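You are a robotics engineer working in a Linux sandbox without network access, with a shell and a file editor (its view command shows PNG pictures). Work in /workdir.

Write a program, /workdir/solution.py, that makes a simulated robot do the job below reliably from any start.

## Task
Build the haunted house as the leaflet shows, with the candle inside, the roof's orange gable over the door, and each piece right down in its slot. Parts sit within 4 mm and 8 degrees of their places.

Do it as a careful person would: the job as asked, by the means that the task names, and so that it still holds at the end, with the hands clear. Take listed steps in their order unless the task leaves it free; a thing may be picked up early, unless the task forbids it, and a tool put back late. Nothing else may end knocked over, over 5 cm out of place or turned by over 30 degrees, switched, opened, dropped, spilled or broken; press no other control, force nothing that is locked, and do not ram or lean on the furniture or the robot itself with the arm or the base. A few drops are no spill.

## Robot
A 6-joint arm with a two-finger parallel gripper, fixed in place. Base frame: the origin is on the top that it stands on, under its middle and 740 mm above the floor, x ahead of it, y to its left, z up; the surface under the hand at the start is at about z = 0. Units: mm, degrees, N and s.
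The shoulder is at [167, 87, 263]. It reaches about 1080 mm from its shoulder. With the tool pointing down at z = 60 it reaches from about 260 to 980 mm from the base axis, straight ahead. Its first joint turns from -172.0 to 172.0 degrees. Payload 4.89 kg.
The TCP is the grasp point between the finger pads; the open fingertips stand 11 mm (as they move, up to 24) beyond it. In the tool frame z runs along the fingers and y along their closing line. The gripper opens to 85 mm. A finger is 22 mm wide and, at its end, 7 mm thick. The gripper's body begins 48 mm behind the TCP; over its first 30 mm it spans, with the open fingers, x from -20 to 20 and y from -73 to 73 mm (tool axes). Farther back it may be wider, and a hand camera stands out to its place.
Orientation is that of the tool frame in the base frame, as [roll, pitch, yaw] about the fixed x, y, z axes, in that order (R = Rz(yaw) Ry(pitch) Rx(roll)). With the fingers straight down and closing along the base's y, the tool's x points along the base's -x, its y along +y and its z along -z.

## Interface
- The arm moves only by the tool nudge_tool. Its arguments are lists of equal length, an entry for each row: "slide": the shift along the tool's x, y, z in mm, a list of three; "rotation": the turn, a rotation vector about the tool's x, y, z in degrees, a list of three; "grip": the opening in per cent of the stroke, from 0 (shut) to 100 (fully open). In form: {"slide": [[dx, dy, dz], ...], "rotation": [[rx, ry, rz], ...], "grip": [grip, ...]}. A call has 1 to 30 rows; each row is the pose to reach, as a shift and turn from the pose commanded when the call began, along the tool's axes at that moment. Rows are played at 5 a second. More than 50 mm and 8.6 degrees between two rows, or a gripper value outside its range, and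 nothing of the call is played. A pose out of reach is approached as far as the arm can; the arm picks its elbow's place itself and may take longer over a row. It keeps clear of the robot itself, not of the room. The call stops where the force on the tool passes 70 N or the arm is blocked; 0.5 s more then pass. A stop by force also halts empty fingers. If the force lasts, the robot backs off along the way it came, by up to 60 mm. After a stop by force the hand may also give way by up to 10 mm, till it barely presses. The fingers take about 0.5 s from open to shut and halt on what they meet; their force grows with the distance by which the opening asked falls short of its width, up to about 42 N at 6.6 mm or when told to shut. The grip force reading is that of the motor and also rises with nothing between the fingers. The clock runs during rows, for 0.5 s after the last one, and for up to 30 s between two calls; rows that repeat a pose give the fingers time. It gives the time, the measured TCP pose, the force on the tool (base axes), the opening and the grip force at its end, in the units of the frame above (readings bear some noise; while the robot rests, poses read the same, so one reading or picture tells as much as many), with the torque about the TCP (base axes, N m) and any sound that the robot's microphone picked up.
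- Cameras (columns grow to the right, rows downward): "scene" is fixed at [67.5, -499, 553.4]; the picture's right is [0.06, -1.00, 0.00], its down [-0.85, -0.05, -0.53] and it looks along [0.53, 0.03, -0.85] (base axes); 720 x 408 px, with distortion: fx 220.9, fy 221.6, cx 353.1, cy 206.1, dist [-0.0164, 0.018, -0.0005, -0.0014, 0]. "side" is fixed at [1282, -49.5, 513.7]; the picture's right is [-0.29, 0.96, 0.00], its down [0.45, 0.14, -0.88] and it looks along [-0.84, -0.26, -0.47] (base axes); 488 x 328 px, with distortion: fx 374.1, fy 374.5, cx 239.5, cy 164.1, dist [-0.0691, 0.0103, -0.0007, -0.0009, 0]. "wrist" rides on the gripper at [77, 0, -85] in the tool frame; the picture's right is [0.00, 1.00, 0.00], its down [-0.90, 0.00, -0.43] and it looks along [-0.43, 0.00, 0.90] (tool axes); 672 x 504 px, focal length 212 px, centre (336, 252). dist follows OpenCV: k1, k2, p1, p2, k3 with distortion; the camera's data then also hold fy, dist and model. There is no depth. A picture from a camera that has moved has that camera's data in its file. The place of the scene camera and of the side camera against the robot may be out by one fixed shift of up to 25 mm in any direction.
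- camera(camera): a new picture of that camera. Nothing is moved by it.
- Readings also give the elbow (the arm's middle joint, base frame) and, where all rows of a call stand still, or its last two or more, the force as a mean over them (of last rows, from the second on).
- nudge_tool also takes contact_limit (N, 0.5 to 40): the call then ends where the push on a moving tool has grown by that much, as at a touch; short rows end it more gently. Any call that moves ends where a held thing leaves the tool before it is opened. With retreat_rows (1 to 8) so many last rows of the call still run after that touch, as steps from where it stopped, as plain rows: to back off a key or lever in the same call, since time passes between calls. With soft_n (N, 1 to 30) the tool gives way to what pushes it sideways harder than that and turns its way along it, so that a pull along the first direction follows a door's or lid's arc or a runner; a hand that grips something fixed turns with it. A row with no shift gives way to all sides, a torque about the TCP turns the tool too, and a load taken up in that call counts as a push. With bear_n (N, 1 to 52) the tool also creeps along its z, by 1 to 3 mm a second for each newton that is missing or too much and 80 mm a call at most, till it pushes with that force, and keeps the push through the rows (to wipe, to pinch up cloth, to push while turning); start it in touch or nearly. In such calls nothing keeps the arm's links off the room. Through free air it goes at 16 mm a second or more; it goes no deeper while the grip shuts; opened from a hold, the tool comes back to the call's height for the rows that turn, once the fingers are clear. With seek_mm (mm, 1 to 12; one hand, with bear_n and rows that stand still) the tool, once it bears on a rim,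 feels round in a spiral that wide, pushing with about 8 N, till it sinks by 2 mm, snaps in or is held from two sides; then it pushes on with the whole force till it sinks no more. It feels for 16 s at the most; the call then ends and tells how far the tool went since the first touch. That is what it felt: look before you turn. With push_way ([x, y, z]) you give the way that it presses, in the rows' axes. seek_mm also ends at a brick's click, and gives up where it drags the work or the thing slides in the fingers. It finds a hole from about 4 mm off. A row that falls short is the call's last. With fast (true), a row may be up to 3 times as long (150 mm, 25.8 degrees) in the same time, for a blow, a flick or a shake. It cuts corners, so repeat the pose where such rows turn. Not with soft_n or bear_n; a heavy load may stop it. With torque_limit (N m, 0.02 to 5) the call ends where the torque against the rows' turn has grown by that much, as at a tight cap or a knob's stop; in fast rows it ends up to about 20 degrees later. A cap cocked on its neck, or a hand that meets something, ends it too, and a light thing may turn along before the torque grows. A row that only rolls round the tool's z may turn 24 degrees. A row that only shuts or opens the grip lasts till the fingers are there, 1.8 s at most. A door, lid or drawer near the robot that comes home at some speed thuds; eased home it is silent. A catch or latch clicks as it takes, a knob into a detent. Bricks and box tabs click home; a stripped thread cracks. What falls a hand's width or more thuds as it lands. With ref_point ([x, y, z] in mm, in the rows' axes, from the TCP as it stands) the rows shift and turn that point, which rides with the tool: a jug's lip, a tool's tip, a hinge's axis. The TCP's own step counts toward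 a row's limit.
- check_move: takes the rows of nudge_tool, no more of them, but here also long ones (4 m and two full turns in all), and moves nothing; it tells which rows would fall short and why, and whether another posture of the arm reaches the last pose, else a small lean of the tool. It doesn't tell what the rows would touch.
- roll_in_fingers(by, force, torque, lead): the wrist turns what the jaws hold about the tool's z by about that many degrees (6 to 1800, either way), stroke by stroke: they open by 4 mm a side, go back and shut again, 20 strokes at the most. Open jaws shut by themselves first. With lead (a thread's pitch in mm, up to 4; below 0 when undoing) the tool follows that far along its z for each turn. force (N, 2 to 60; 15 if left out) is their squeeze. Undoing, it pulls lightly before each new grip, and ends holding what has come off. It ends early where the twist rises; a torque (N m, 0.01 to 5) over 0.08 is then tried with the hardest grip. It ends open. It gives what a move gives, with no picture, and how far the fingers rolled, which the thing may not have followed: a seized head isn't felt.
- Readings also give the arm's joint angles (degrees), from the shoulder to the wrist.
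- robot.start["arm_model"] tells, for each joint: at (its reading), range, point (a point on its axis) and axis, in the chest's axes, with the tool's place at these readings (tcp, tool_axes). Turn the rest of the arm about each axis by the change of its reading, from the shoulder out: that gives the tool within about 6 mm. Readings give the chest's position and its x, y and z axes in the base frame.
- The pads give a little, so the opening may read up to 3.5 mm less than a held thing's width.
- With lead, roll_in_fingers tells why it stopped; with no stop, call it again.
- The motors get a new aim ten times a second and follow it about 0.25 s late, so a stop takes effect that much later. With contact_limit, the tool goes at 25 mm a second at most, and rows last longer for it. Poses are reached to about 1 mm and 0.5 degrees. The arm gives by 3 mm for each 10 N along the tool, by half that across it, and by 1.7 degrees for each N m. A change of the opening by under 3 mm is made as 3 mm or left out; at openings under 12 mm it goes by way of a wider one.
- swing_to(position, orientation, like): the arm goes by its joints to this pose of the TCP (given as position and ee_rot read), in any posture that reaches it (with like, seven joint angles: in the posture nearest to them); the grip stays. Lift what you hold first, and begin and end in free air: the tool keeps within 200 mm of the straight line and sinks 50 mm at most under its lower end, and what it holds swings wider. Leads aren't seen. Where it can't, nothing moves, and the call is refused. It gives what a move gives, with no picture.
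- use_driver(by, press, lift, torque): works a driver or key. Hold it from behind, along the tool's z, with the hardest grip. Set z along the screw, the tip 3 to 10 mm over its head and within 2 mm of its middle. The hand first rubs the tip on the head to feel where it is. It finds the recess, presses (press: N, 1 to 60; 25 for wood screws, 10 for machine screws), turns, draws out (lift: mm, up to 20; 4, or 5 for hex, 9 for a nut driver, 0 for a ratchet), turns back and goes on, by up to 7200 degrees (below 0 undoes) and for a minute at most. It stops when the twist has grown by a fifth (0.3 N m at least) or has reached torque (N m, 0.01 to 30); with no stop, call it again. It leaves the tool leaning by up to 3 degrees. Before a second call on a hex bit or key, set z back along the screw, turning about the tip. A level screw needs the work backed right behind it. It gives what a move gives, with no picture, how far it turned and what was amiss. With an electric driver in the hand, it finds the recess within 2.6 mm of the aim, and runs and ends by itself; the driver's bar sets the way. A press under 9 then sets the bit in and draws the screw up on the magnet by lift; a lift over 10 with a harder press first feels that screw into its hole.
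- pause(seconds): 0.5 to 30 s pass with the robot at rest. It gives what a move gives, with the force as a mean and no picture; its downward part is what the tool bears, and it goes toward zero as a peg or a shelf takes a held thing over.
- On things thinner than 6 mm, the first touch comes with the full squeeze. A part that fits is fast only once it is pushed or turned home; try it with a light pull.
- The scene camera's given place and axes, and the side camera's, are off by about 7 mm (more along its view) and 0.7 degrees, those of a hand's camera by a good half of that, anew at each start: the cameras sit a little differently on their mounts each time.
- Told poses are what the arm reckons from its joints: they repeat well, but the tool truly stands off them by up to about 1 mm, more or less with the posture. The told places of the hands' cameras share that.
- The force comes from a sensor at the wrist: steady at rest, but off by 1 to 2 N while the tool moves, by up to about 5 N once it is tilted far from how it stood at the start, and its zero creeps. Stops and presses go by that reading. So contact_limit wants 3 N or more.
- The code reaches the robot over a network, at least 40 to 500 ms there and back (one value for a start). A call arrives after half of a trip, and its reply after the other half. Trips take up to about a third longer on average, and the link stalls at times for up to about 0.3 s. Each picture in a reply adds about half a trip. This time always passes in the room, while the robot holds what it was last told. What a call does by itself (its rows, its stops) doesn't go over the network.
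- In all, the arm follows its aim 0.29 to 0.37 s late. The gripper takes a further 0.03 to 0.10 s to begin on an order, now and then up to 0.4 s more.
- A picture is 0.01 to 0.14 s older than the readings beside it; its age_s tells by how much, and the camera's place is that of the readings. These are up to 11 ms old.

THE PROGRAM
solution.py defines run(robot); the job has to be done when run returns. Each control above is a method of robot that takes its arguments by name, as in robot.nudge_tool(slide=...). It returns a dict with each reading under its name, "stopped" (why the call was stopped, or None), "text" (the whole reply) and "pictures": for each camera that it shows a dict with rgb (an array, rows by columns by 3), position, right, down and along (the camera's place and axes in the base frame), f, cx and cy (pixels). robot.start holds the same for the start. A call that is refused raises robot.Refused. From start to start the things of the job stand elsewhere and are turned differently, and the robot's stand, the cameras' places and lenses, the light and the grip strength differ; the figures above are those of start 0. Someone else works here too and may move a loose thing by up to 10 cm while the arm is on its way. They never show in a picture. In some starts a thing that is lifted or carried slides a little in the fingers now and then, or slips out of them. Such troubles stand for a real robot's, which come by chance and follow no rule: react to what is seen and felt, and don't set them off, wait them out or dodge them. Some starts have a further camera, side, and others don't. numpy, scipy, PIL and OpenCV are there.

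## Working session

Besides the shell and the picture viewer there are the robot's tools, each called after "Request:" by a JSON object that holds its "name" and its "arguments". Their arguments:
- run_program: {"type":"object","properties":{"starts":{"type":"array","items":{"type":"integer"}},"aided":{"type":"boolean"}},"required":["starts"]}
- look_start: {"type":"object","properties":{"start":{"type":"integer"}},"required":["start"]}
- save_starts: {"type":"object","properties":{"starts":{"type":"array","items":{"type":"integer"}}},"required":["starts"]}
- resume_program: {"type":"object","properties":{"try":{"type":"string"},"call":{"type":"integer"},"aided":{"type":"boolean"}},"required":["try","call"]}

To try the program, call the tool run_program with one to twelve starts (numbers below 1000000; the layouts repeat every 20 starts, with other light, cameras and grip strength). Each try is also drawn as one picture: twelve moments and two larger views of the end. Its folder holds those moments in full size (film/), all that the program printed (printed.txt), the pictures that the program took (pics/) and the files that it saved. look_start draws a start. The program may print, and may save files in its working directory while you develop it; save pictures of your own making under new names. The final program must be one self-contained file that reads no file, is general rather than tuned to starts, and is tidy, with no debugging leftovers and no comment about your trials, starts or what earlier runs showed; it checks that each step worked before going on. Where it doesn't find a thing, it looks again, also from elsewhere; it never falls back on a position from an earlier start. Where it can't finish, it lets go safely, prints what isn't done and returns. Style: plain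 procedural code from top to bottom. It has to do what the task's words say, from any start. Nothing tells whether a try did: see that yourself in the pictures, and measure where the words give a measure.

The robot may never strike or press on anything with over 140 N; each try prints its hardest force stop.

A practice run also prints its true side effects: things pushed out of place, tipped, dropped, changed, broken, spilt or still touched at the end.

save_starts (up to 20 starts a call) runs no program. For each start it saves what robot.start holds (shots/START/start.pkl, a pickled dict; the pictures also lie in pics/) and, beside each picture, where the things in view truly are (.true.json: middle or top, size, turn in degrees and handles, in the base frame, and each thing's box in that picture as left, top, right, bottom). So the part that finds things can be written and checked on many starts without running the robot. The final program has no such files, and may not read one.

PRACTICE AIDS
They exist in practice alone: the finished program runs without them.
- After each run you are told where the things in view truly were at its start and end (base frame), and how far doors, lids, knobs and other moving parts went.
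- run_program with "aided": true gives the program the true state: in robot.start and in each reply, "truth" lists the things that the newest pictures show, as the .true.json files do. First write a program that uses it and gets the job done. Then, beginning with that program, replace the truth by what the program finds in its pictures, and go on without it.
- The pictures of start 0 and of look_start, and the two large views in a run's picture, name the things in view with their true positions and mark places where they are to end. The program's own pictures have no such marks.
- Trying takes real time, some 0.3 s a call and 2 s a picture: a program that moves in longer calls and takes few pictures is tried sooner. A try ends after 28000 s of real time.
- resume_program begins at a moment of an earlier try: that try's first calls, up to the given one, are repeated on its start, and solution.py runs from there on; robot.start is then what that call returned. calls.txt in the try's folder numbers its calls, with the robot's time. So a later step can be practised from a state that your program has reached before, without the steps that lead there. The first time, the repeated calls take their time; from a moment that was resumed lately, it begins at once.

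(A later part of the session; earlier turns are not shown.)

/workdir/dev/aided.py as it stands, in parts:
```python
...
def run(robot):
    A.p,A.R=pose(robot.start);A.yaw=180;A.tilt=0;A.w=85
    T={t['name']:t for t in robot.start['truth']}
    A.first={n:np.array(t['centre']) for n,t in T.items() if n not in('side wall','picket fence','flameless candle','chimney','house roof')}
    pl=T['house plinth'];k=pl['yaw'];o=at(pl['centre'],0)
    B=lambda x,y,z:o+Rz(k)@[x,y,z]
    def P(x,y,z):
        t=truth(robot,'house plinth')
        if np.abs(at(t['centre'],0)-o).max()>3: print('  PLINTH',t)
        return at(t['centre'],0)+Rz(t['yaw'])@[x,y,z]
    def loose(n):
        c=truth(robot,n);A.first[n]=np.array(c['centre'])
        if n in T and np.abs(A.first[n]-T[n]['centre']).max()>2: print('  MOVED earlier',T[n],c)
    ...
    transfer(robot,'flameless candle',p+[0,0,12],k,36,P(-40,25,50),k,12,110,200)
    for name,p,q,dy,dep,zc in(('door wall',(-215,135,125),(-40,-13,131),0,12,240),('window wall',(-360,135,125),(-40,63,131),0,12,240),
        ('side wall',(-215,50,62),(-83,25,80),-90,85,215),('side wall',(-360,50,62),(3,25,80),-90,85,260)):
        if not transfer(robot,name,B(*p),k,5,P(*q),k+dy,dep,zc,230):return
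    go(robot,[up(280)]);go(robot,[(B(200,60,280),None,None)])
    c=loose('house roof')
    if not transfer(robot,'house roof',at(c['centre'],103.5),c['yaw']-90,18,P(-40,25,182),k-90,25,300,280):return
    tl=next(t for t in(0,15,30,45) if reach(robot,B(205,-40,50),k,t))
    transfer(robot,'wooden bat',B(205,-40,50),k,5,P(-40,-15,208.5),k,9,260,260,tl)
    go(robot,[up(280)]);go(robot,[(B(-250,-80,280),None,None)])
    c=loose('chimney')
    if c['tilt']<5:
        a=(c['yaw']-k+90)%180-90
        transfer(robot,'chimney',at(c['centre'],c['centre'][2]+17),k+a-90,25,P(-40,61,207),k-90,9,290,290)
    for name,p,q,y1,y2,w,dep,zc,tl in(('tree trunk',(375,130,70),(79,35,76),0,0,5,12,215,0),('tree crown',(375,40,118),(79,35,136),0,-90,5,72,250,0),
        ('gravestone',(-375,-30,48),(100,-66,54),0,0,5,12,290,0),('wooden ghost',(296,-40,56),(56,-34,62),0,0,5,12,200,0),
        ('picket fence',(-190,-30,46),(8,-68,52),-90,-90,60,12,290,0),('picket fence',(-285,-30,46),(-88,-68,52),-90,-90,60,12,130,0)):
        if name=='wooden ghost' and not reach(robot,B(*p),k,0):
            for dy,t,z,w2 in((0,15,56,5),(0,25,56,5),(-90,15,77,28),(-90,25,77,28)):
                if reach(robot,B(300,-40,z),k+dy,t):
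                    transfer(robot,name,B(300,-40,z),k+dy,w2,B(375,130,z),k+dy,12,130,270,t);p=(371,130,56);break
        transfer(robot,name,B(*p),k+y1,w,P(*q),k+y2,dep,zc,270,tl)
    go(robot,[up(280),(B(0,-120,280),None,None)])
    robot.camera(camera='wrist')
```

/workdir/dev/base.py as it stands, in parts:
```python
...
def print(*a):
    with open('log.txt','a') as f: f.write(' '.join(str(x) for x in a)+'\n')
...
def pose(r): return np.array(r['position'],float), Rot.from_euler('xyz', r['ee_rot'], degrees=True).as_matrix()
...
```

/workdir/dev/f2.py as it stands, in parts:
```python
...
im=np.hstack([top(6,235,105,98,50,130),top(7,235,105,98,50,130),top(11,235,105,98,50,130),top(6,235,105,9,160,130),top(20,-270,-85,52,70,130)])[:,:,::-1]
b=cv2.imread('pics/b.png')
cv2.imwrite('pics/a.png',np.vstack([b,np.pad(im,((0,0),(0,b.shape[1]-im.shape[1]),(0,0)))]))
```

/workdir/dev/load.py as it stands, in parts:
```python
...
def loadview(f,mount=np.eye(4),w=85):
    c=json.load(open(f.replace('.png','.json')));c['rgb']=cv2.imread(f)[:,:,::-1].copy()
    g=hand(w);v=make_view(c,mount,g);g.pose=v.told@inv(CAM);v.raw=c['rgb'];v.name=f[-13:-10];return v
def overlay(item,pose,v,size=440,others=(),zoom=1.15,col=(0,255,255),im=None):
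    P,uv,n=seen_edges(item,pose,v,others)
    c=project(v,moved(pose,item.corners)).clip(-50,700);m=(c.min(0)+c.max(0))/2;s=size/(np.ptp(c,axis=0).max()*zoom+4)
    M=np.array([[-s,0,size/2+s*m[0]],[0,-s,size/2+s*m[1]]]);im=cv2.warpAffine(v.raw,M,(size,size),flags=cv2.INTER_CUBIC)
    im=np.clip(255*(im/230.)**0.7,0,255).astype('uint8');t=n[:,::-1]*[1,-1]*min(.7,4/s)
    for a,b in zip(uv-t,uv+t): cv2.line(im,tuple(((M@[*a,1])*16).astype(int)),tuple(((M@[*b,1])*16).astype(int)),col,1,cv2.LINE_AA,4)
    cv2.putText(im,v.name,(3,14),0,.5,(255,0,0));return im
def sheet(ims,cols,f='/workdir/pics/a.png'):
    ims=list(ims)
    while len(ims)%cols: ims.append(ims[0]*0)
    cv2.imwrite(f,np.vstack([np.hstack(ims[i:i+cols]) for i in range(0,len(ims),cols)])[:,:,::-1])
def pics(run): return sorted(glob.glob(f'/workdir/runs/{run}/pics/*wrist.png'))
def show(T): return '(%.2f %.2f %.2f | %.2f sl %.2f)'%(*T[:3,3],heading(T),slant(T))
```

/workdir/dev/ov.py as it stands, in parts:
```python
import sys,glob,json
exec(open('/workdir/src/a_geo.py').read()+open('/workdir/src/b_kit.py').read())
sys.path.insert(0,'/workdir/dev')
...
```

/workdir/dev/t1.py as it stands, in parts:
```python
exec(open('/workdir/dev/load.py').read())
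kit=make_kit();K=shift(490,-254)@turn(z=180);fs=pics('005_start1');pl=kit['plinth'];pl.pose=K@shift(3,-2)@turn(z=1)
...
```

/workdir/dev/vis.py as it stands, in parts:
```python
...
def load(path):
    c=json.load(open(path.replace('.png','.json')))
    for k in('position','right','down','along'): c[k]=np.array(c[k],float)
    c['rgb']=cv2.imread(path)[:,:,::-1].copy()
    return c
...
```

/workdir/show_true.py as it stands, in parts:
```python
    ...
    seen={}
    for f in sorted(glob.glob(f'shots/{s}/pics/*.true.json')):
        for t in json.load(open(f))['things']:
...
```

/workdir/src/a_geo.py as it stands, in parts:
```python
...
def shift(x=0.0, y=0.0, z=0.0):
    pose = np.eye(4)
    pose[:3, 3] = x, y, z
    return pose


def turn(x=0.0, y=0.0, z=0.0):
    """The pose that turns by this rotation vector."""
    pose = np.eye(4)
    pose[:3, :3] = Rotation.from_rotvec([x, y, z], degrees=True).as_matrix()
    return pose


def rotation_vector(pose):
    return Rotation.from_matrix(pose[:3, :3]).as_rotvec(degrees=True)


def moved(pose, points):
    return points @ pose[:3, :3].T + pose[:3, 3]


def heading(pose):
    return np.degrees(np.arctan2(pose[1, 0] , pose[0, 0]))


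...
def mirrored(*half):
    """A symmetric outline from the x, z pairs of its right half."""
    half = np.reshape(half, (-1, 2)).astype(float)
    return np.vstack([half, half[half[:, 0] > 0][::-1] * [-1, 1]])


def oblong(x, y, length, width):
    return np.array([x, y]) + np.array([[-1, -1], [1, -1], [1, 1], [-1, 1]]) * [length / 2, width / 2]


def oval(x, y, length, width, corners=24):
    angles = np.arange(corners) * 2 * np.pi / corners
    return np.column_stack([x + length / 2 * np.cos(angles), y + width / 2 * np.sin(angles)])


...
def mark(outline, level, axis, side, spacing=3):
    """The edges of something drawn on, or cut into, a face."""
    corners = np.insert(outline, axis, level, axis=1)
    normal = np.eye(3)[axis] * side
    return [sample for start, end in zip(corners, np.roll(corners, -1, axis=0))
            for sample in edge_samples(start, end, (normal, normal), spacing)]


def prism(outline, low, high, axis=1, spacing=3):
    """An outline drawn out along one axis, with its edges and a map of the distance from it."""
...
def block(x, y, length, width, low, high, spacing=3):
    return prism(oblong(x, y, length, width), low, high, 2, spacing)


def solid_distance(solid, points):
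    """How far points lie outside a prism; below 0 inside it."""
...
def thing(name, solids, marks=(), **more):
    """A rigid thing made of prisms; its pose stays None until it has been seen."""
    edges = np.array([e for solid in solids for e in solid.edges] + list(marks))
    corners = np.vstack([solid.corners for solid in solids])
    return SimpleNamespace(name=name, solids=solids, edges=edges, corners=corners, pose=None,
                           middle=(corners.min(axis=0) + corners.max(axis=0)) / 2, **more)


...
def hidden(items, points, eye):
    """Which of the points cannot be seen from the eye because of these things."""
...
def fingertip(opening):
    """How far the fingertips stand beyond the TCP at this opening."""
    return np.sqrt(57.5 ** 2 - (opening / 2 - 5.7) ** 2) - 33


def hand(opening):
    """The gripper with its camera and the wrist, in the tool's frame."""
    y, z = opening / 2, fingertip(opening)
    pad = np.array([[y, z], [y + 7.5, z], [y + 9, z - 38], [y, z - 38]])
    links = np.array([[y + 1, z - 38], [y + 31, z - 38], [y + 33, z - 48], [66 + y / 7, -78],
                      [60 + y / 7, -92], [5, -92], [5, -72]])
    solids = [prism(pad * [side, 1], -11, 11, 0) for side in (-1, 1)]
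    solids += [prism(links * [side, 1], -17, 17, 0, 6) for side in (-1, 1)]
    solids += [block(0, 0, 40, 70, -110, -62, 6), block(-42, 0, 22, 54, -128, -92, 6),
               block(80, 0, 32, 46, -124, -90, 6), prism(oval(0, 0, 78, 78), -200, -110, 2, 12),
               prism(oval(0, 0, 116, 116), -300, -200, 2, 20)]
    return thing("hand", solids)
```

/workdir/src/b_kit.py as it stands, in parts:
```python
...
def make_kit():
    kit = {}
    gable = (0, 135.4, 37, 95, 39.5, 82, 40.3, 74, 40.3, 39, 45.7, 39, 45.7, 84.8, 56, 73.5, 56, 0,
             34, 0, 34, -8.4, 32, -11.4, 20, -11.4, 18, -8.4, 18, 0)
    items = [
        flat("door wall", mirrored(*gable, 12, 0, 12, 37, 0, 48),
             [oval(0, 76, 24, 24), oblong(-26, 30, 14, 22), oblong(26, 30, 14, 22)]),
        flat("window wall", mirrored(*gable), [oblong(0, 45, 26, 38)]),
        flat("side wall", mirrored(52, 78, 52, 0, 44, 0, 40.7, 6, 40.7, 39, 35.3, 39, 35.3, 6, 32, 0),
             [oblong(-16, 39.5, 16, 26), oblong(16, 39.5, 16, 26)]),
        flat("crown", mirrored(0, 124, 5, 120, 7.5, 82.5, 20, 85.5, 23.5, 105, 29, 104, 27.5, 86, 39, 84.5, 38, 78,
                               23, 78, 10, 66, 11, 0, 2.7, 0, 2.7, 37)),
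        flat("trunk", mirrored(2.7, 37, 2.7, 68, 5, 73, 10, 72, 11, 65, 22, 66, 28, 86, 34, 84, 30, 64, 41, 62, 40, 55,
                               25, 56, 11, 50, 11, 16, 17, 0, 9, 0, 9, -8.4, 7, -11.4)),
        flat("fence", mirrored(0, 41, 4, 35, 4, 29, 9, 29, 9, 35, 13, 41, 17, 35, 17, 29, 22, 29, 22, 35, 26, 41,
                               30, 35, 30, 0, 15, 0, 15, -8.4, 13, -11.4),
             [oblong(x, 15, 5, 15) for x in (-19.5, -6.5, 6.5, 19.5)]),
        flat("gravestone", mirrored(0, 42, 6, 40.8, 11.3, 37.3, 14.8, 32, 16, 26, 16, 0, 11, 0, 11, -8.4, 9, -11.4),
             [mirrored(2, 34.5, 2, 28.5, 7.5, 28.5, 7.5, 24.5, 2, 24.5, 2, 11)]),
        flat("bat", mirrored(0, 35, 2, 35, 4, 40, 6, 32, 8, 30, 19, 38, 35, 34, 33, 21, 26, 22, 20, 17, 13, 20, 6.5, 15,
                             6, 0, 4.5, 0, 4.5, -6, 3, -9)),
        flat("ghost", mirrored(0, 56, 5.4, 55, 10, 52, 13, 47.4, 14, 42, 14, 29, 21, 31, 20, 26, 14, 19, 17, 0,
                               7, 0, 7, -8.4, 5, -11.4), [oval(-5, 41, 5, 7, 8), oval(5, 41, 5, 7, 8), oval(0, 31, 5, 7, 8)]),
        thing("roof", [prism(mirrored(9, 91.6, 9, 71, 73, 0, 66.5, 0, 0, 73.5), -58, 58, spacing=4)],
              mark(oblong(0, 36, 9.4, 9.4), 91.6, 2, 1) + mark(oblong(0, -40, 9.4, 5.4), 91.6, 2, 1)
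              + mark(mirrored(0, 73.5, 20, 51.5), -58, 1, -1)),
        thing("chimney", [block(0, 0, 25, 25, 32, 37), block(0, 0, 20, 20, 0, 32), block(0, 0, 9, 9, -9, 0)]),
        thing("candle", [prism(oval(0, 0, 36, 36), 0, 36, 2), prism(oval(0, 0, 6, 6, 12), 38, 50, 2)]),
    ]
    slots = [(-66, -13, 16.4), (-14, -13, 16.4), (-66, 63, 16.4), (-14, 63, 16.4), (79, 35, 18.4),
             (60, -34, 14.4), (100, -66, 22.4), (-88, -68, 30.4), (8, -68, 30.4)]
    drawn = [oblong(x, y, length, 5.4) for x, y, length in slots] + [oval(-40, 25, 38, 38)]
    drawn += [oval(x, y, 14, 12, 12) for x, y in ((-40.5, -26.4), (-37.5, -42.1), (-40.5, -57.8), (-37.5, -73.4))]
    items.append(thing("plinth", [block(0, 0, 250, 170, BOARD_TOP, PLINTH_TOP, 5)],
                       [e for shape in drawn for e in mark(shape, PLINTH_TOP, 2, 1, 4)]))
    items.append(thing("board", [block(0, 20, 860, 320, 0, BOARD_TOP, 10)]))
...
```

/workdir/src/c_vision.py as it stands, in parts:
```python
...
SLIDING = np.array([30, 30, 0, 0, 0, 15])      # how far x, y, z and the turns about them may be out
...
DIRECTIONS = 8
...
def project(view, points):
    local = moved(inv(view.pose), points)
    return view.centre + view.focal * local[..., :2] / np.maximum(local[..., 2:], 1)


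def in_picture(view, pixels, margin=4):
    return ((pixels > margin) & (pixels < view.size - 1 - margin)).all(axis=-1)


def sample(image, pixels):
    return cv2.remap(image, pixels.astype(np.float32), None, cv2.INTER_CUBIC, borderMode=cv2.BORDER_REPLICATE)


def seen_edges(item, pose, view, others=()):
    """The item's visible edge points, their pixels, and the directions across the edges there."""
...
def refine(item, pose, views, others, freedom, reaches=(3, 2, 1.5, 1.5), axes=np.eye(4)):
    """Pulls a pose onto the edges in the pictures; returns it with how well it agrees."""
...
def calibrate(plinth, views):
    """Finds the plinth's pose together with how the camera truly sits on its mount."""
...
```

View /workdir/pics/a.png

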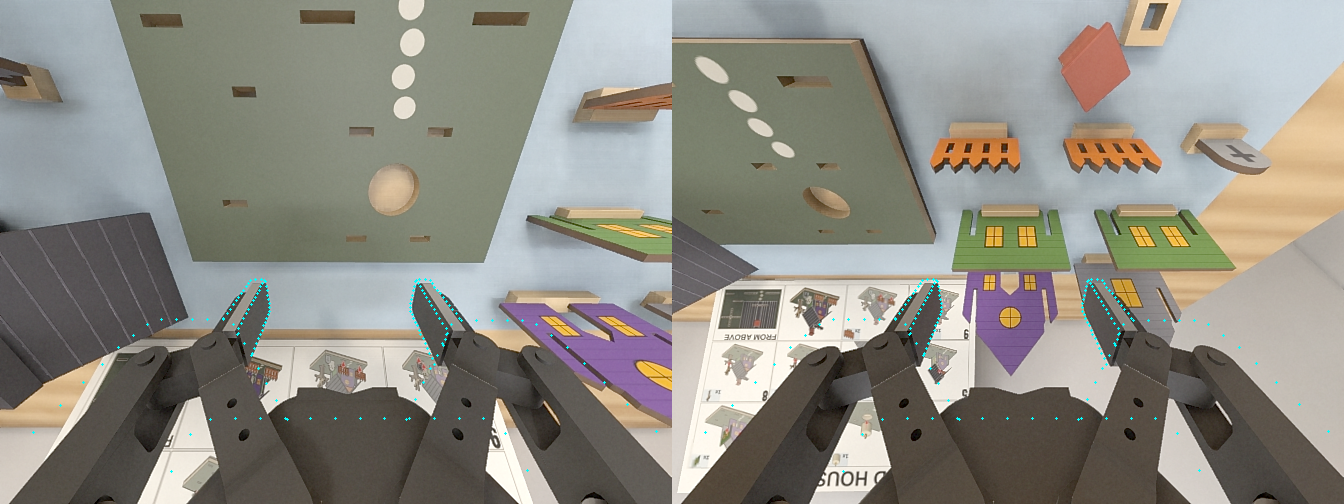

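```bash
cd /workdir && cat > dev/t2.py <<'E'
exec(open('/workdir/dev/load.py').read())
kit=make_kit();K=shift(490,-254)@turn(z=180);fs=pics('011_start6');pl=kit['plinth'];pl.pose=K
vs=[loadview(f) for f in fs];t=time.time()
mount,a=calibrate(pl,vs[0:6]);print(mount[:3,3],rotation_vector(mount),a,show(inv(K)@pl.pose),time.time()-t)
for v in vs: v.pose=v.told@mount
def top(x,y,w,h,lo,s=4,z=18):
    X,Y=np.meshgrid(np.arange(-w/2,w/2,1/s),np.arange(h/2,-h/2,-1/s));P=moved(K,np.stack([x+X,y+Y,0*X+z],-1))
    c=moved(K,np.array([[x,y,z]]));best=None
    for v in vs[lo:]:
        uv=project(v,P)
        if in_picture(v,uv).all() and uv[...,1].max()<285:
            d=v.pose[:3,3]-c[0];sc=norm(d)*(norm(d)/d[2])**2
            if best is None or sc<best[0]: best=(sc,v,uv)
    im=sample(best[1].raw,best[2]);
    for a in range(-int(w/20)*10,int(w/2),10): u=int((a+w/2)*s);cv2.line(im,(u,0),(u,8),(255,0,0));cv2.putText(im,str(a),(u-8,20),0,.35,(255,0,0))
    for a in range(-int(h/20)*10,int(h/2),10): u=int((h/2-a)*s);cv2.line(im,(0,u),(8,u),(255,0,0));cv2.putText(im,str(a),(9,u+4),0,.35,(255,0,0))
    return im
ims=[top(x,y,100,50,lo) for x,y,lo in((-215,135,8),(-215,50,14),(375,40,36),(375,130,33),(-190,-30,45),(-375,-30,42),(205,-40,26),(300,-40,40),(-285,-95,30))]
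sheet(ims,3,'/workdir/pics/b.png')
# candle, chimney
K=shift(440,-304)@turn(z=180);fs=pics('008_start4');pl.pose=K
vs=[loadview(f) for f in fs]
mount,a=calibrate(pl,vs);print(mount[:3,3],rotation_vector(mount),a,show(inv(K)@pl.pose))
for v in vs: v.pose=v.told@mount
ims=[]
for n,p in(('candle',shift(-196,-137,6)),('chimney',shift(-288,-156,12)@turn(z=-74)@turn(y=87)@shift(z=-14))):
    it=kit[n];u=[v for v in vs if len(seen_edges(it,K@p,v,[v.gripper])[0])>30];u.sort(key=lambda v:norm(v.pose[:3,3]-(K@p)[:3,3]));u=u[:4]
    c=[refine(it,K@p@shift(*it.middle)@turn(z=b)@turn(y=a)@shift(*-it.middle),u,[],ROCKING,(6,4,3,2,1.5)) for a in ((0,) if n=='candle' else range(0,360,90)) for b in (0,90)];T,a=max(c,key=lambda t:t[1]);print(n,show(inv(K)@T),a)
    ims+=[overlay(it,T,v,300,zoom=1.4) for v in u]
sheet(ims,4)
a=cv2.imread('pics/a.png');b=cv2.imread('pics/b.png');cv2.imwrite('pics/a.png',np.vstack([a,b]))
E
python dev/t2.py
```

```text
[ 0.28259966  0.75910003 -4.13455235] [-0.20978845 -0.39961198 -0.32722747] 0.6878415850450077 (-0.29 -0.23 0.00 | 0.05 sl 0.00) 0.25295042991638184
[-0.53343249 -1.98368278  0.16680389] [-0.18641147  0.07186485 -0.14006406] 0.8313739914757851 (0.27 -0.53 0.00 | 0.01 sl 0.00)
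candle (-195.09 -137.26 2.88 | 23.11 sl 1.00) 0.6008695787627295
chimney (-291.61 -142.93 10.26 | 16.01 sl 86.61) 0.6209170462690425
```

View /workdir/pics/a.png

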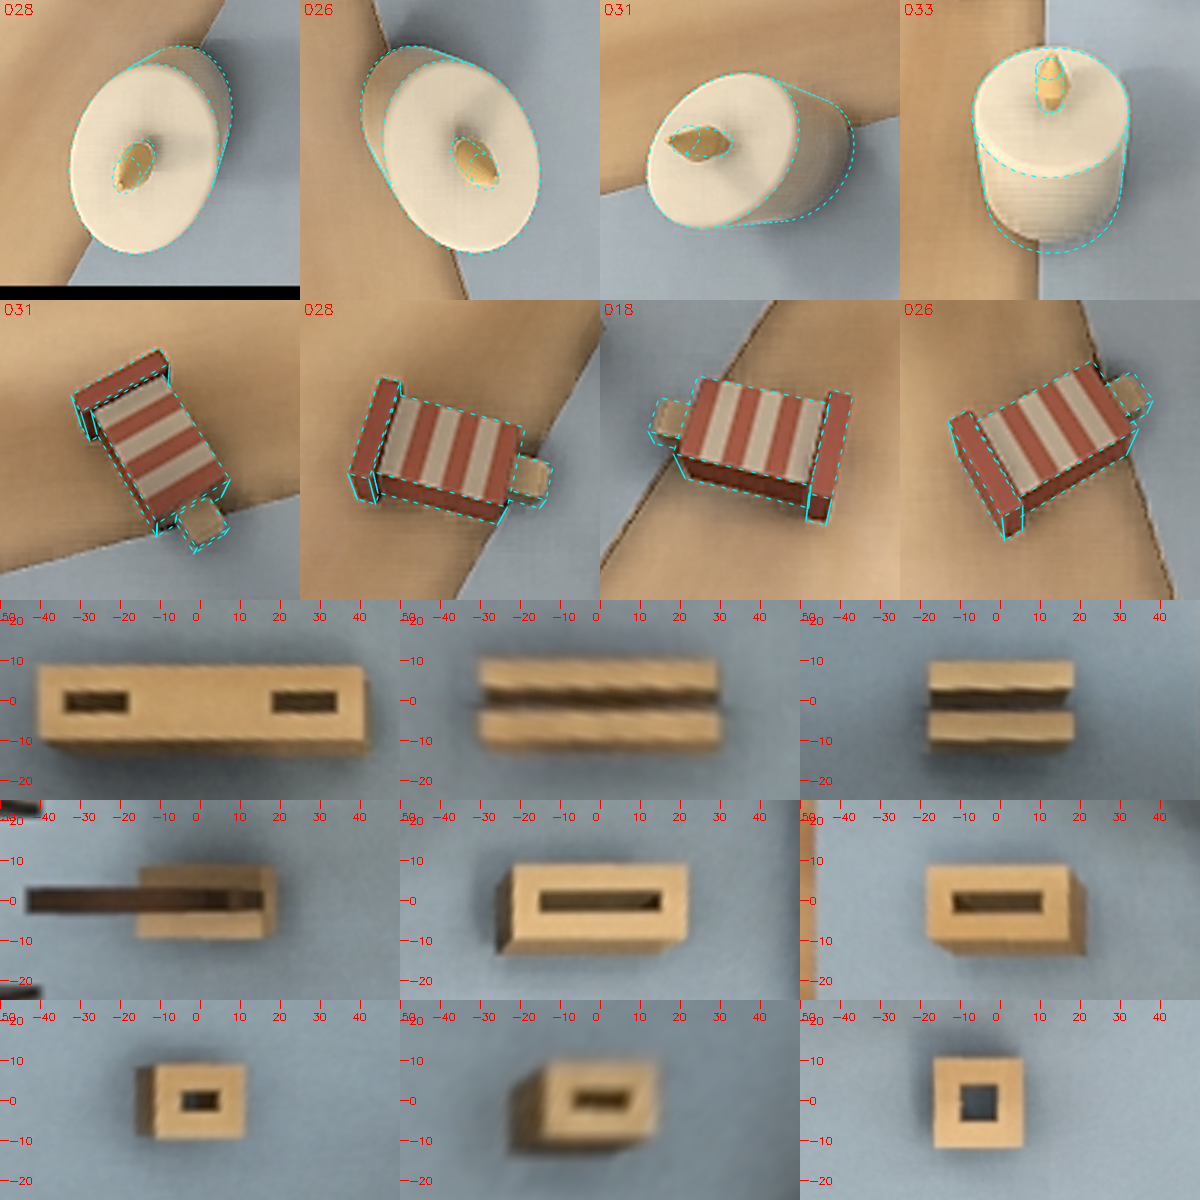

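```bash
cd /workdir && python - <<'E'
import re
s=open('src/a_geo.py').read()
s=s.replace("[y + 1, z - 38], [y + 31, z - 38], [y + 33, z - 48]","[y + 1, z - 38], [y + 26, z - 39], [y + 32, z - 46]").replace("block(0, 0, 40, 70, -110, -62, 6)","block(0, 0, 40, 60, -110, -50, 6)").replace("pose[1, 0] ,","pose[1, 0],")
s=s.replace('''    return SimpleNamespace(name=name, solids=solids, edges=edges, corners=corners, pose=None,
                           middle=(corners.min(axis=0) + corners.max(axis=0)) / 2, **more)
''','''    low, high = corners.min(axis=0), corners.max(axis=0)
    inner = np.random.default_rng(0).uniform(low, high, (1500, 3))
    inner = inner[np.min([solid_distance(solid, inner) for solid in solids], axis=0) < -1.2][:40]
    return SimpleNamespace(name=name, solids=solids, edges=edges, corners=corners, inner=inner,
                           middle=(low + high) / 2, pose=None, **more)
''')
open('src/a_geo.py','w').write(s)
s=open('src/b_kit.py').read()
s=s.replace("prism(oval(0, 0, 36, 36), 0, 36, 2), prism(oval(0, 0, 6, 6, 12), 38, 50, 2)","prism(oval(0, 0, 36, 36), 0, 33.3, 2), prism(oval(0, 0, 6, 6, 12), 39, 48, 2)")
open('src/b_kit.py','w').write(s)
E
cat > dev/t3.py <<'E'
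exec(open('/workdir/dev/load.py').read())
kit=make_kit();C={}
nm={'door wall':'door wall','window wall':'window wall','side wall':'side wall','flameless candle':'candle','house roof':'roof','chimney':'chimney','wooden bat':'bat','tree trunk':'trunk','tree crown':'crown','picket fence':'fence','gravestone':'gravestone','wooden ghost':'ghost','house plinth':'plinth'}
for s in range(20):
    f=f'shots/{s}/pics/000_wrist.png';v=loadview(f);T=json.load(open(f.replace('.png','.true.json')))['things']
    med=np.median(v.rgb[:300].mean(2))
    for t in T:
        if t['name'] not in nm or t['tilt']>25: continue
        it=kit[nm[t['name']]];p=shift(*t['centre'])@turn(z=t['yaw'])@shift(*-it.middle)
        d=moved(inv(p),v.pose[:3,3])-it.middle;d/=norm(d)
        if t['size'][1]==5 and abs(d[1])<.3: continue
        P=moved(p,it.inner);uv=project(v,P);ok=in_picture(v,uv)&~hidden([v.gripper],P,v.pose[:3,3])
        if ok.mean()>.8: C.setdefault(it.name,[]).append([*np.median(sample(v.rgb,uv[None,ok])[0],0),med])
        if it.name=='plinth':
            for n,q in(('board',[[150,y,6] for y in range(-100,150,10)]),('table',[[x,-190,0] for x in range(-100,150,10)])):
                uv=project(v,moved(p,np.array(q,float)));ok=in_picture(v,uv)
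                if ok.any(): C.setdefault(n,[]).append([*np.median(sample(v.rgb,uv[None,ok])[0],0),med])
for n,c in C.items():
    c=np.array(c);L=np.log(c[:,:3]+5);a=L[:,0]-L[:,2];b=L[:,1]-(L[:,0]+L[:,2])/2
    print('%-12s n=%2d rgb=%s rb %.2f±%.2f g %.2f±%.2f  lum %.2f±%.2f rel±%.2f'%(n,len(c),np.median(c[:,:3],0).round(),np.median(a),a.std(),np.median(b),b.std(),np.median(L.mean(1)),L.mean(1).std(),(L.mean(1)-np.log(c[:,3])).std()))
E
python dev/t3.py
```

```text
plinth       n=19 rgb=[74. 79. 63.] rb 0.15±0.03 g 0.12±0.02  lum 4.34±0.10 rel±0.08
board        n=19 rgb=[123. 136. 144.] rb -0.15±0.04 g 0.03±0.01  lum 4.93±0.15 rel±0.12
table        n=20 rgb=[183. 138.  86.] rb 0.70±0.05 g 0.08±0.01  lum 4.90±0.09 rel±0.04
candle       n=12 rgb=[223. 208. 172.] rb 0.26±0.05 g 0.05±0.01  lum 5.32±0.18 rel±0.14
window wall  n= 3 rgb=[77. 74. 75.] rb 0.04±0.13 g -0.02±0.01  lum 4.39±0.24 rel±0.29
chimney      n= 9 rgb=[134.  66.  47.] rb 1.00±0.14 g -0.20±0.05  lum 4.37±0.11 rel±0.06
roof         n= 9 rgb=[42. 39. 40.] rb 0.03±0.04 g -0.05±0.01  lum 3.82±0.08 rel±0.06
door wall    n= 4 rgb=[74. 46. 90.] rb -0.19±0.04 g -0.53±0.02  lum 4.29±0.10 rel±0.06
side wall    n= 6 rgb=[69. 92. 40.] rb 0.51±0.04 g 0.51±0.03  lum 4.24±0.10 rel±0.06
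bat          n= 6 rgb=[36. 29. 28.] rb 0.11±0.12 g -0.05±0.03  lum 3.56±0.21 rel±0.19
trunk        n= 1 rgb=[54. 37. 24.] rb 0.71±0.00 g 0.00±0.00  lum 3.73±0.00 rel±0.00
crown        n= 2 rgb=[87. 63. 37.] rb 0.79±0.03 g 0.11±0.00  lum 4.16±0.04 rel±0.02
ghost        n= 5 rgb=[122. 115. 102.] rb 0.15±0.02 g 0.03±0.00  lum 4.77±0.11 rel±0.06
fence        n= 7 rgb=[131.  64.  35.] rb 1.33±0.26 g 0.01±0.06  lum 4.21±0.19 rel±0.16
gravestone   n= 1 rgb=[101.  93.  81.] rb 0.21±0.00 g 0.03±0.00  lum 4.57±0.00 rel±0.00
```

```bash
cd /workdir && cat > src/b_kit.py <<'E'


# ---------------------------------------------------------------- the kit
# A piece's frame has z up and x along its face, with the origin in the middle of the edge it stands on.
# The plinth's and the board's frames have x to the right and y to the back, seen from the door.

THICK = 5.0
BOARD_TOP, HOLDER_TOP, PLINTH_TOP = 6.0, 18.0, 24.0
FLIP = turn(x=180)


def grips(width, yaws, leans, x, z, bite=14):
    """Ways to hold a piece at (x, 0, z), the fingertips reaching `bite` beyond that point."""
    return [SimpleNamespace(width=width, pose=shift(x, 0, z) @ turn(z=yaw) @ FLIP @ turn(y=lean)
                            @ shift(z=bite - fingertip(width)))
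            for lean in leans for yaw in yaws]


def by_faces(x, z):
    return grips(THICK, (0, 180), (0, 10, -10, 20, -20, 30, -30, 40, -40, 50), x, z)


def flat(name, colour, outline, drawn, **more):
    """A piece cut from plywood and painted alike on both faces."""
    marks = [e for side in (-1, 1) for shape in drawn for e in mark(shape, side * THICK / 2, 1, side)]
    return thing(name, [prism(outline, -THICK / 2, THICK / 2, spacing=2.5)], marks, colour=colour, flat=True,
                 alike=[np.eye(4), turn(z=180)], **more)


def make_plinth():
    slots = [(-66, -13, 16.4), (-14, -13, 16.4), (-66, 63, 16.4), (-14, 63, 16.4), (79, 35, 18.4),
             (60, -34, 14.4), (100, -66, 22.4), (-88, -68, 30.4), (8, -68, 30.4)]
    drawn = [oblong(x, y, length, 5.4) for x, y, length in slots] + [oval(-40, 25, 38, 38)]
    drawn += [oval(x, y, 14, 12, 12) for x, y in ((-40.5, -26.4), (-37.5, -42.1), (-40.5, -57.8), (-37.5, -73.4))]
    return thing("plinth", [block(0, 0, 250, 170, BOARD_TOP, PLINTH_TOP, 5)],
                 [e for shape in drawn for e in mark(shape, PLINTH_TOP, 2, 1, 4)], colour=(74, 79, 63))


def make_board():
    """The board with the holders that the flat pieces are supplied in."""
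    holders = [(-215, 135, 82), (-360, 135, 82), (-215, 50, 60), (-360, 50, 60), (-190, -30, 44), (-285, -30, 44),
               (-375, -30, 36), (205, -40, 23), (300, -40, 28), (375, 130, 32), (375, 40, 36)]
    solids = [block(x, y, length, 19, BOARD_TOP, HOLDER_TOP, 5) for x, y, length in holders]
    solids += [block(-290, -95, 23, 23, BOARD_TOP, HOLDER_TOP, 5), block(0, 20, 860, 320, 0, BOARD_TOP, 10)]
    return thing("board", solids)


def make_leaflet():
    """The room to leave for the leaflet on its easel behind the board."""
    return thing("leaflet", [prism(np.array([[192.0, 0], [390, 0], [390, 270]]), -215, 265, 0, 12)])


def make_pieces(plinth):
    """The pieces in the leaflet's order. Each has a seat on its base, and a holder on the board."""
    gable = (0, 135.4, 37, 95, 39.5, 82, 40.3, 74, 40.3, 39, 45.7, 39, 45.7, 84.8, 56, 73.5, 56, 0,
             34, 0, 34, -8.4, 32, -11.4, 20, -11.4, 18, -8.4, 18, 0)
    candle = thing("candle", [prism(oval(0, 0, 36, 36), 0, 33.3, 2), prism(oval(0, 0, 6, 6, 12), 39, 48, 2)],
                   colour=(215, 200, 167), flat=False, alike=[turn(z=z) for z in range(0, 360, 15)],
                   base=plinth, seat=shift(-40, 25, 12), depth=12, holder=None,
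                   grips=grips(36, range(0, 360, 15), (0,), 0, 26, 10))
    door_wall = flat("door wall", (74, 46, 90), mirrored(*gable, 12, 0, 12, 37, 0, 48),
                     [oval(0, 76, 24, 24), oblong(-26, 30, 14, 22), oblong(26, 30, 14, 22)],
                     base=plinth, seat=shift(-40, -13, PLINTH_TOP), depth=12, holder=shift(-215, 135, HOLDER_TOP),
                     grips=by_faces(0, 97))
    window_wall = flat("window wall", (90, 85, 86), mirrored(*gable), [oblong(0, 45, 26, 38)],
                       base=plinth, seat=shift(-40, 63, PLINTH_TOP), depth=12, holder=shift(-360, 135, HOLDER_TOP),
                       grips=by_faces(0, 97))
    side_walls = [flat(f"{side} wall", (69, 92, 40),
                       mirrored(52, 78, 52, 0, 44, 0, 40.7, 6, 40.7, 39, 35.3, 39, 35.3, 6, 32, 0),
                       [oblong(-16, 39.5, 16, 26), oblong(16, 39.5, 16, 26)],
                       base=plinth, seat=shift(x, 25, PLINTH_TOP) @ turn(z=-90), depth=100,
                       holder=shift(stored, 50, BOARD_TOP), grips=by_faces(0, 46))
                  for side, x, stored in (("right", 3, -215), ("left", -83, -360))]
    roof = thing("roof", [prism(mirrored(9, 91.6, 9, 71, 73, 0, 66.5, 0, 0, 73.5), -58, 58, spacing=4)],
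                 mark(oblong(0, 36, 9.4, 9.4), 91.6, 2, 1) + mark(oblong(0, -40, 9.4, 5.4), 91.6, 2, 1)
                 + [e for side in (-1, 1) for e in mark(mirrored(0, 73.5, 20, 51.5), 58 * side, 1, side)],
                 colour=(45, 42, 43), flat=False, alike=[np.eye(4)],
                 base=plinth, seat=shift(-40, 25, 84.3), depth=25, holder=None,
                 grips=grips(18, (-90, 90), (0, 10, -10, 20, -20, 30, -30), 0, 83, 9.5))
    bat = flat("bat", (40, 33, 32),
               mirrored(0, 35, 2, 35, 4, 40, 6, 32, 8, 30, 19, 38, 35, 34, 33, 21, 26, 22, 20, 17, 13, 20, 6.5, 15,
                        6, 0, 4.5, 0, 4.5, -6, 3, -9), [],
               base=roof, seat=shift(0, -40, 91.6), depth=9, holder=shift(205, -40, HOLDER_TOP),
               grips=by_faces(0, 22))
    stripes = [e for side in (-1, 1) for z in (8, 17.5, 27) for e in mark(oblong(0, z, 19, 4.7), 10 * side, 0, side)]
    chimney = thing("chimney", [block(0, 0, 25, 25, 32, 37), block(0, 0, 20, 20, 0, 32), block(0, 0, 9, 9, -9, 0)],
                    stripes, colour=(134, 66, 50), flat=False, alike=[turn(z=z) for z in (0, 180, 90, 270)],
                    base=roof, seat=shift(0, 36, 91.6), depth=9, holder=None,
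                    grips=grips(25, (-90, 90, 0, 180), (0, 15, -15), 0, 27, 14))
    trunk = flat("trunk", (70, 48, 31),
                 mirrored(2.7, 37, 2.7, 68, 5, 73, 10, 72, 11, 65, 22, 66, 28, 86, 34, 84, 30, 64, 41, 62, 40, 55,
                          25, 56, 11, 50, 11, 16, 17, 0, 9, 0, 9, -8.4, 7, -11.4), [],
                 base=plinth, seat=shift(79, 35, PLINTH_TOP), depth=12, holder=shift(375, 130, HOLDER_TOP),
                 grips=by_faces(0, 40))
    crown = flat("crown", (105, 78, 46),
                 mirrored(0, 124, 5, 120, 7.5, 82.5, 20, 85.5, 23.5, 105, 29, 104, 27.5, 86, 39, 84.5, 38, 78,
                          23, 78, 10, 66, 11, 0, 2.7, 0, 2.7, 37), [],
                 base=plinth, seat=shift(79, 35, PLINTH_TOP) @ turn(z=-90), depth=74,
                 holder=shift(375, 40, BOARD_TOP), grips=by_faces(0, 100))
    gravestone = flat("gravestone", (110, 105, 100),
                      mirrored(0, 42, 6, 40.8, 11.3, 37.3, 14.8, 32, 16, 26, 16, 0, 11, 0, 11, -8.4, 9, -11.4),
                      [mirrored(2, 34.5, 2, 28.5, 7.5, 28.5, 7.5, 24.5, 2, 24.5, 2, 11)],
                      base=plinth, seat=shift(100, -66, PLINTH_TOP), depth=12, holder=shift(-375, -30, HOLDER_TOP),
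                      grips=by_faces(0, 22))
    ghost = flat("ghost", (150, 142, 125),
                 mirrored(0, 56, 5.4, 55, 10, 52, 13, 47.4, 14, 42, 14, 29, 21, 31, 20, 26, 14, 19, 17, 0,
                          7, 0, 7, -8.4, 5, -11.4), [oval(x, z, 5, 7, 8) for x, z in ((-5, 41), (5, 41), (0, 31))],
                 base=plinth, seat=shift(60, -34, PLINTH_TOP), depth=12, holder=shift(300, -40, HOLDER_TOP),
                 grips=by_faces(-4, 28))
    fences = [flat(f"{side} fence", (150, 72, 35),
                   mirrored(0, 41, 4, 35, 4, 29, 9, 29, 9, 35, 13, 41, 17, 35, 17, 29, 22, 29, 22, 35, 26, 41,
                            30, 35, 30, 0, 15, 0, 15, -8.4, 13, -11.4),
                   [oblong(x, 15, 5, 15) for x in (-19.5, -6.5, 6.5, 19.5)],
                   base=plinth, seat=shift(x, -68, PLINTH_TOP), depth=12, holder=shift(stored, -30, HOLDER_TOP),
                   grips=grips(60, (-90,), (-20, -30), 0, 21, 12))
              for side, x, stored in (("right", 8, -190), ("left", -88, -285))]
    return [candle, door_wall, window_wall, *side_walls, roof, bat, chimney, trunk, crown, gravestone, ghost, *fences]
E
cat >> src/c_vision.py <<'E'


def likeness(rgb, colour):
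    """How much each pixel looks like this paint, from 0 to 1, in brighter or dimmer light."""
    def tones(values):
        red, green, blue = np.moveaxis(np.log(np.maximum(values, 0) + 5), -1, 0)
        return red - blue, green - (red + blue) / 2, (red + green + blue) / 3

    (warm, green, light), (own_warm, own_green, own_light) = tones(rgb), tones(np.array(colour, np.float32))
    return np.exp(-((warm - own_warm) / (0.2 + 0.25 * abs(own_warm))) ** 2
                  - ((green - own_green) / (0.08 + 0.25 * abs(own_green))) ** 2 - ((light - own_light) / 0.8) ** 2)


def edge_maps(view):
    """For each of a few directions, how clearly an edge runs across it at or next to each pixel."""
    if view.maps is None:
        view.maps = np.zeros((DIRECTIONS, *view.rgb.shape[:2]), np.float32)
        for i in range(DIRECTIONS):
            u, v = float(np.cos(np.pi * i / DIRECTIONS)), float(np.sin(np.pi * i / DIRECTIONS))
            excess = np.maximum(norm(view.across * u + view.down * v, axis=2)
                                - norm(view.across * v - view.down * u, axis=2) - view.weakest / 3, 0)
            view.maps[i] = cv2.dilate(excess / (excess + 1.5 * view.weakest), np.ones((2, 2)))
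    return view.maps


def nearest_pixels(view, points, offsets):
    """Rows and columns of the points' pixels, for each of many shifts of them."""
    local = (moved(inv(view.pose), points).astype(np.float32).T[:, None]
             + (offsets @ view.pose[:3, :3]).astype(np.float32).T[:, :, None])
    scale = view.focal / np.maximum(local[2], 1)
    return [np.clip(local[i] * scale + (view.centre[i] + 0.5), 0, view.size[i] - 1).astype(int) for i in (1, 0)]


def shifted_scores(item, pose, offsets, view, paint):
    """A quick score by edges and colour for the item at each of many shifts from a pose."""
    points, _, normals = seen_edges(item, pose, view)
    if len(points) < 12:
        return np.zeros(len(offsets))
    some = np.linspace(0, len(points) - 1, min(len(points), 120)).astype(int)
    layers = np.round(np.arctan2(normals[some, 1], normals[some, 0]) / np.pi * DIRECTIONS).astype(int) % DIRECTIONS
    edges = edge_maps(view)[(layers, *nearest_pixels(view, moved(pose, points[some]), offsets))].mean(axis=1)
    return edges * np.sqrt(paint[tuple(nearest_pixels(view, moved(pose, item.inner), offsets))].mean(axis=1))


def painted_share(item, pose, views, others):
    """How well the colour inside the item's outline suits it."""
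    values = []
    for view in views:
        points = moved(pose, item.inner)
        pixels = project(view, points)
        free = in_picture(view, pixels) & ~hidden([view.gripper, *others], points, view.pose[:3, 3])
        values += list(likeness(sample(view.rgb, pixels[None])[0], item.colour)[free])
    return np.mean(values) if values else 0.0


def search(item, stances, spots, views, others, freedom):
    """Tries every stance on every spot that has the item's colour; returns the best poses, best first."""
    paints = [likeness(view.rgb, item.colour) for view in views]
    guesses = []
    for view, paint in zip(views, paints):
        eye = view.pose[:3, 3]
        middles = spots + np.mean([moved(stance, item.middle) for stance in stances], axis=0)
        pixels = project(view, middles)
        likely = in_picture(view, pixels) & (sample_near(paint, pixels) > 0.45)
        likely[likely] = ~hidden([view.gripper], middles[likely], eye)
        tiles = np.floor((spots[likely] - eye)[:, :2] / (0.4 * eye[2]) + 0.5)
        for tile in np.unique(tiles, axis=0):
            group = spots[likely][(tiles == tile).all(axis=1)]
            centre = group.mean(axis=0)
            for stance in stances:
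                scores = shifted_scores(item, shift(*centre) @ stance, group - centre, view, paint)
                guesses.append((scores.max(), shift(*group[scores.argmax()]) @ stance, eye))
    results, tried = [], []
    for _, pose, eye in sorted(guesses, key=lambda guess: -guess[0]):
        if len(tried) == 10:
            break
        if any(norm(moved(pose, item.corners) - moved(other, item.corners), axis=1).max() < 8 for other in tried):
            continue
        tried.append(pose)
        way = eye - moved(pose, item.middle)
        lifts = np.outer(np.arange(-20, 41, 2.0), way / way[2]) * (freedom[2] > 0)
        scores = sum(shifted_scores(item, pose, lifts, view, paint) for view, paint in zip(views, paints))
        pose, fit = refine(item, shift(*lifts[scores.argmax()]) @ pose, views, others, freedom, (4, 3, 2, 1.5))
        results.append((fit * painted_share(item, pose, views, others) ** 0.3, pose))
    return sorted(results, key=lambda result: -result[0])


def sample_near(image, pixels):
    """The highest value within a few pixels of each point."""
    cells = np.clip(np.round(pixels), 0, np.array(image.shape[::-1]) - 1).astype(int)
    return cv2.dilate(cv2.blur(image, (3, 3)), np.ones((7, 7)))[cells[:, 1], cells[:, 0]]
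E
cat > dev/t4.py <<'E'
exec(open('/workdir/dev/load.py').read())
pl=make_plinth();P={p.name:p for p in make_pieces(pl)}
def grid(x,y,r,step,z): 
    X,Y=np.meshgrid(np.arange(x-r,x+r,step),np.arange(y-r,y+r,step));return np.stack([X.ravel(),Y.ravel(),0*X.ravel()+z],1)
nm={'flameless candle':'candle','house roof':'roof','chimney':'chimney','house plinth':'plinth'};P['plinth']=pl
ST={'plinth':[turn(z=a) for a in range(0,360,3)],'roof':[turn(z=a) for a in range(0,360,4)],'candle':[np.eye(4)],
'chimney':[turn(z=a)@shift(z=9) for a in range(0,180,15)]+[shift(z=11)@turn(z=a)@turn(y=87)@shift(z=-14)@turn(z=b) for a in range(0,360,15) for b in(0,90)]}
for s in map(int,sys.argv[1:]):
    f=f'shots/{s}/pics/000_wrist.png';v=loadview(f);T=json.load(open(f.replace('.png','.true.json')))['things'];o=''
    for t in T:
        if t['name'] not in nm: continue
        it=P[nm[t['name']]];t0=time.time()
        R=search(it,ST[it.name],grid(500,-100,600,4 if it.name in('plinth','roof') else 3,0 if it is pl else 6),[v],[],SLIDING)
        if not R: o+=' %s none;'%it.name;continue
        e=lambda p:norm(moved(p,it.middle)[:2]-t['centre'][:2])
        bad=[f for f,p in R if e(p)>25]
        o+=' %s %.2f e%.0f a%.0f bad%.2f %.1fs;'%(it.name,R[0][0],e(R[0][1]),(heading(R[0][1])-t['yaw']+180)%360-180,bad[0] if bad else 0,time.time()-t0)
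    print(s,o)
E
python dev/t4.py 0 1 2 3 5 6 7 8 12 15 17
```

```text
0  plinth 0.70 e3 a0 bad0.00 2.5s; candle 0.39 e2 a-65 bad0.37 0.4s; roof 0.24 e26 a87 bad0.24 1.6s; chimney 0.25 e526 a7 bad0.25 0.4s;
1  plinth 0.64 e6 a-1 bad0.00 2.6s; candle 0.70 e6 a-115 bad0.30 0.4s; roof 0.51 e4 a-0 bad0.37 2.0s; chimney 0.58 e8 a-179 bad0.00 0.6s;
2  plinth 0.70 e2 a1 bad0.19 3.3s; candle 0.65 e2 a86 bad0.33 0.5s; roof 0.63 e6 a1 bad0.00 1.9s; chimney 0.51 e4 a14 bad0.00 0.6s;
3  plinth 0.59 e4 a-1 bad0.24 2.7s; candle 0.75 e3 a155 bad0.27 0.4s; roof 0.27 e543 a-133 bad0.27 1.1s; chimney 0.60 e6 a177 bad0.00 0.5s;
5  plinth 0.67 e6 a0 bad0.00 2.6s; candle 0.33 e354 a-152 bad0.33 0.3s; roof 0.54 e4 a0 bad0.26 2.0s; chimney 0.30 e686 a-121 bad0.30 0.4s;
6  plinth 0.62 e2 a-0 bad0.00 2.3s; candle 0.38 e474 a-34 bad0.38 0.4s; roof 0.55 e2 a-0 bad0.00 1.9s; chimney 0.43 e42 a174 bad0.43 0.4s;
7  plinth 0.82 e1 a-0 bad0.33 1.9s; candle 0.68 e2 a82 bad0.35 0.3s; roof 0.32 e623 a-53 bad0.32 1.8s; chimney 0.32 e196 a138 bad0.32 0.3s;
8  plinth 0.81 e3 a0 bad0.24 3.1s; candle 0.70 e5 a154 bad0.32 0.3s; roof 0.66 e3 a0 bad0.25 1.6s; chimney 0.59 e32 a-86 bad0.59 0.6s;
12  plinth 0.74 e1 a-0 bad0.00 3.8s; candle 0.42 e2 a-85 bad0.41 0.5s; roof 0.66 e3 a-0 bad0.00 1.8s; chimney 0.54 e1 a2 bad0.36 0.4s;
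15  plinth 0.80 e4 a-0 bad0.00 2.1s; candle 0.46 e3 a-83 bad0.38 0.3s; roof 0.24 e74 a-113 bad0.24 1.4s; chimney 0.67 e11 a-1 bad0.00 0.5s;
17  plinth 0.67 e1 a0 bad0.00 2.8s; candle 0.59 e5 a-98 bad0.37 0.4s; roof 0.45 e3 a0 bad0.24 2.0s; chimney 0.27 e634 a-91 bad0.27 0.4s;
```

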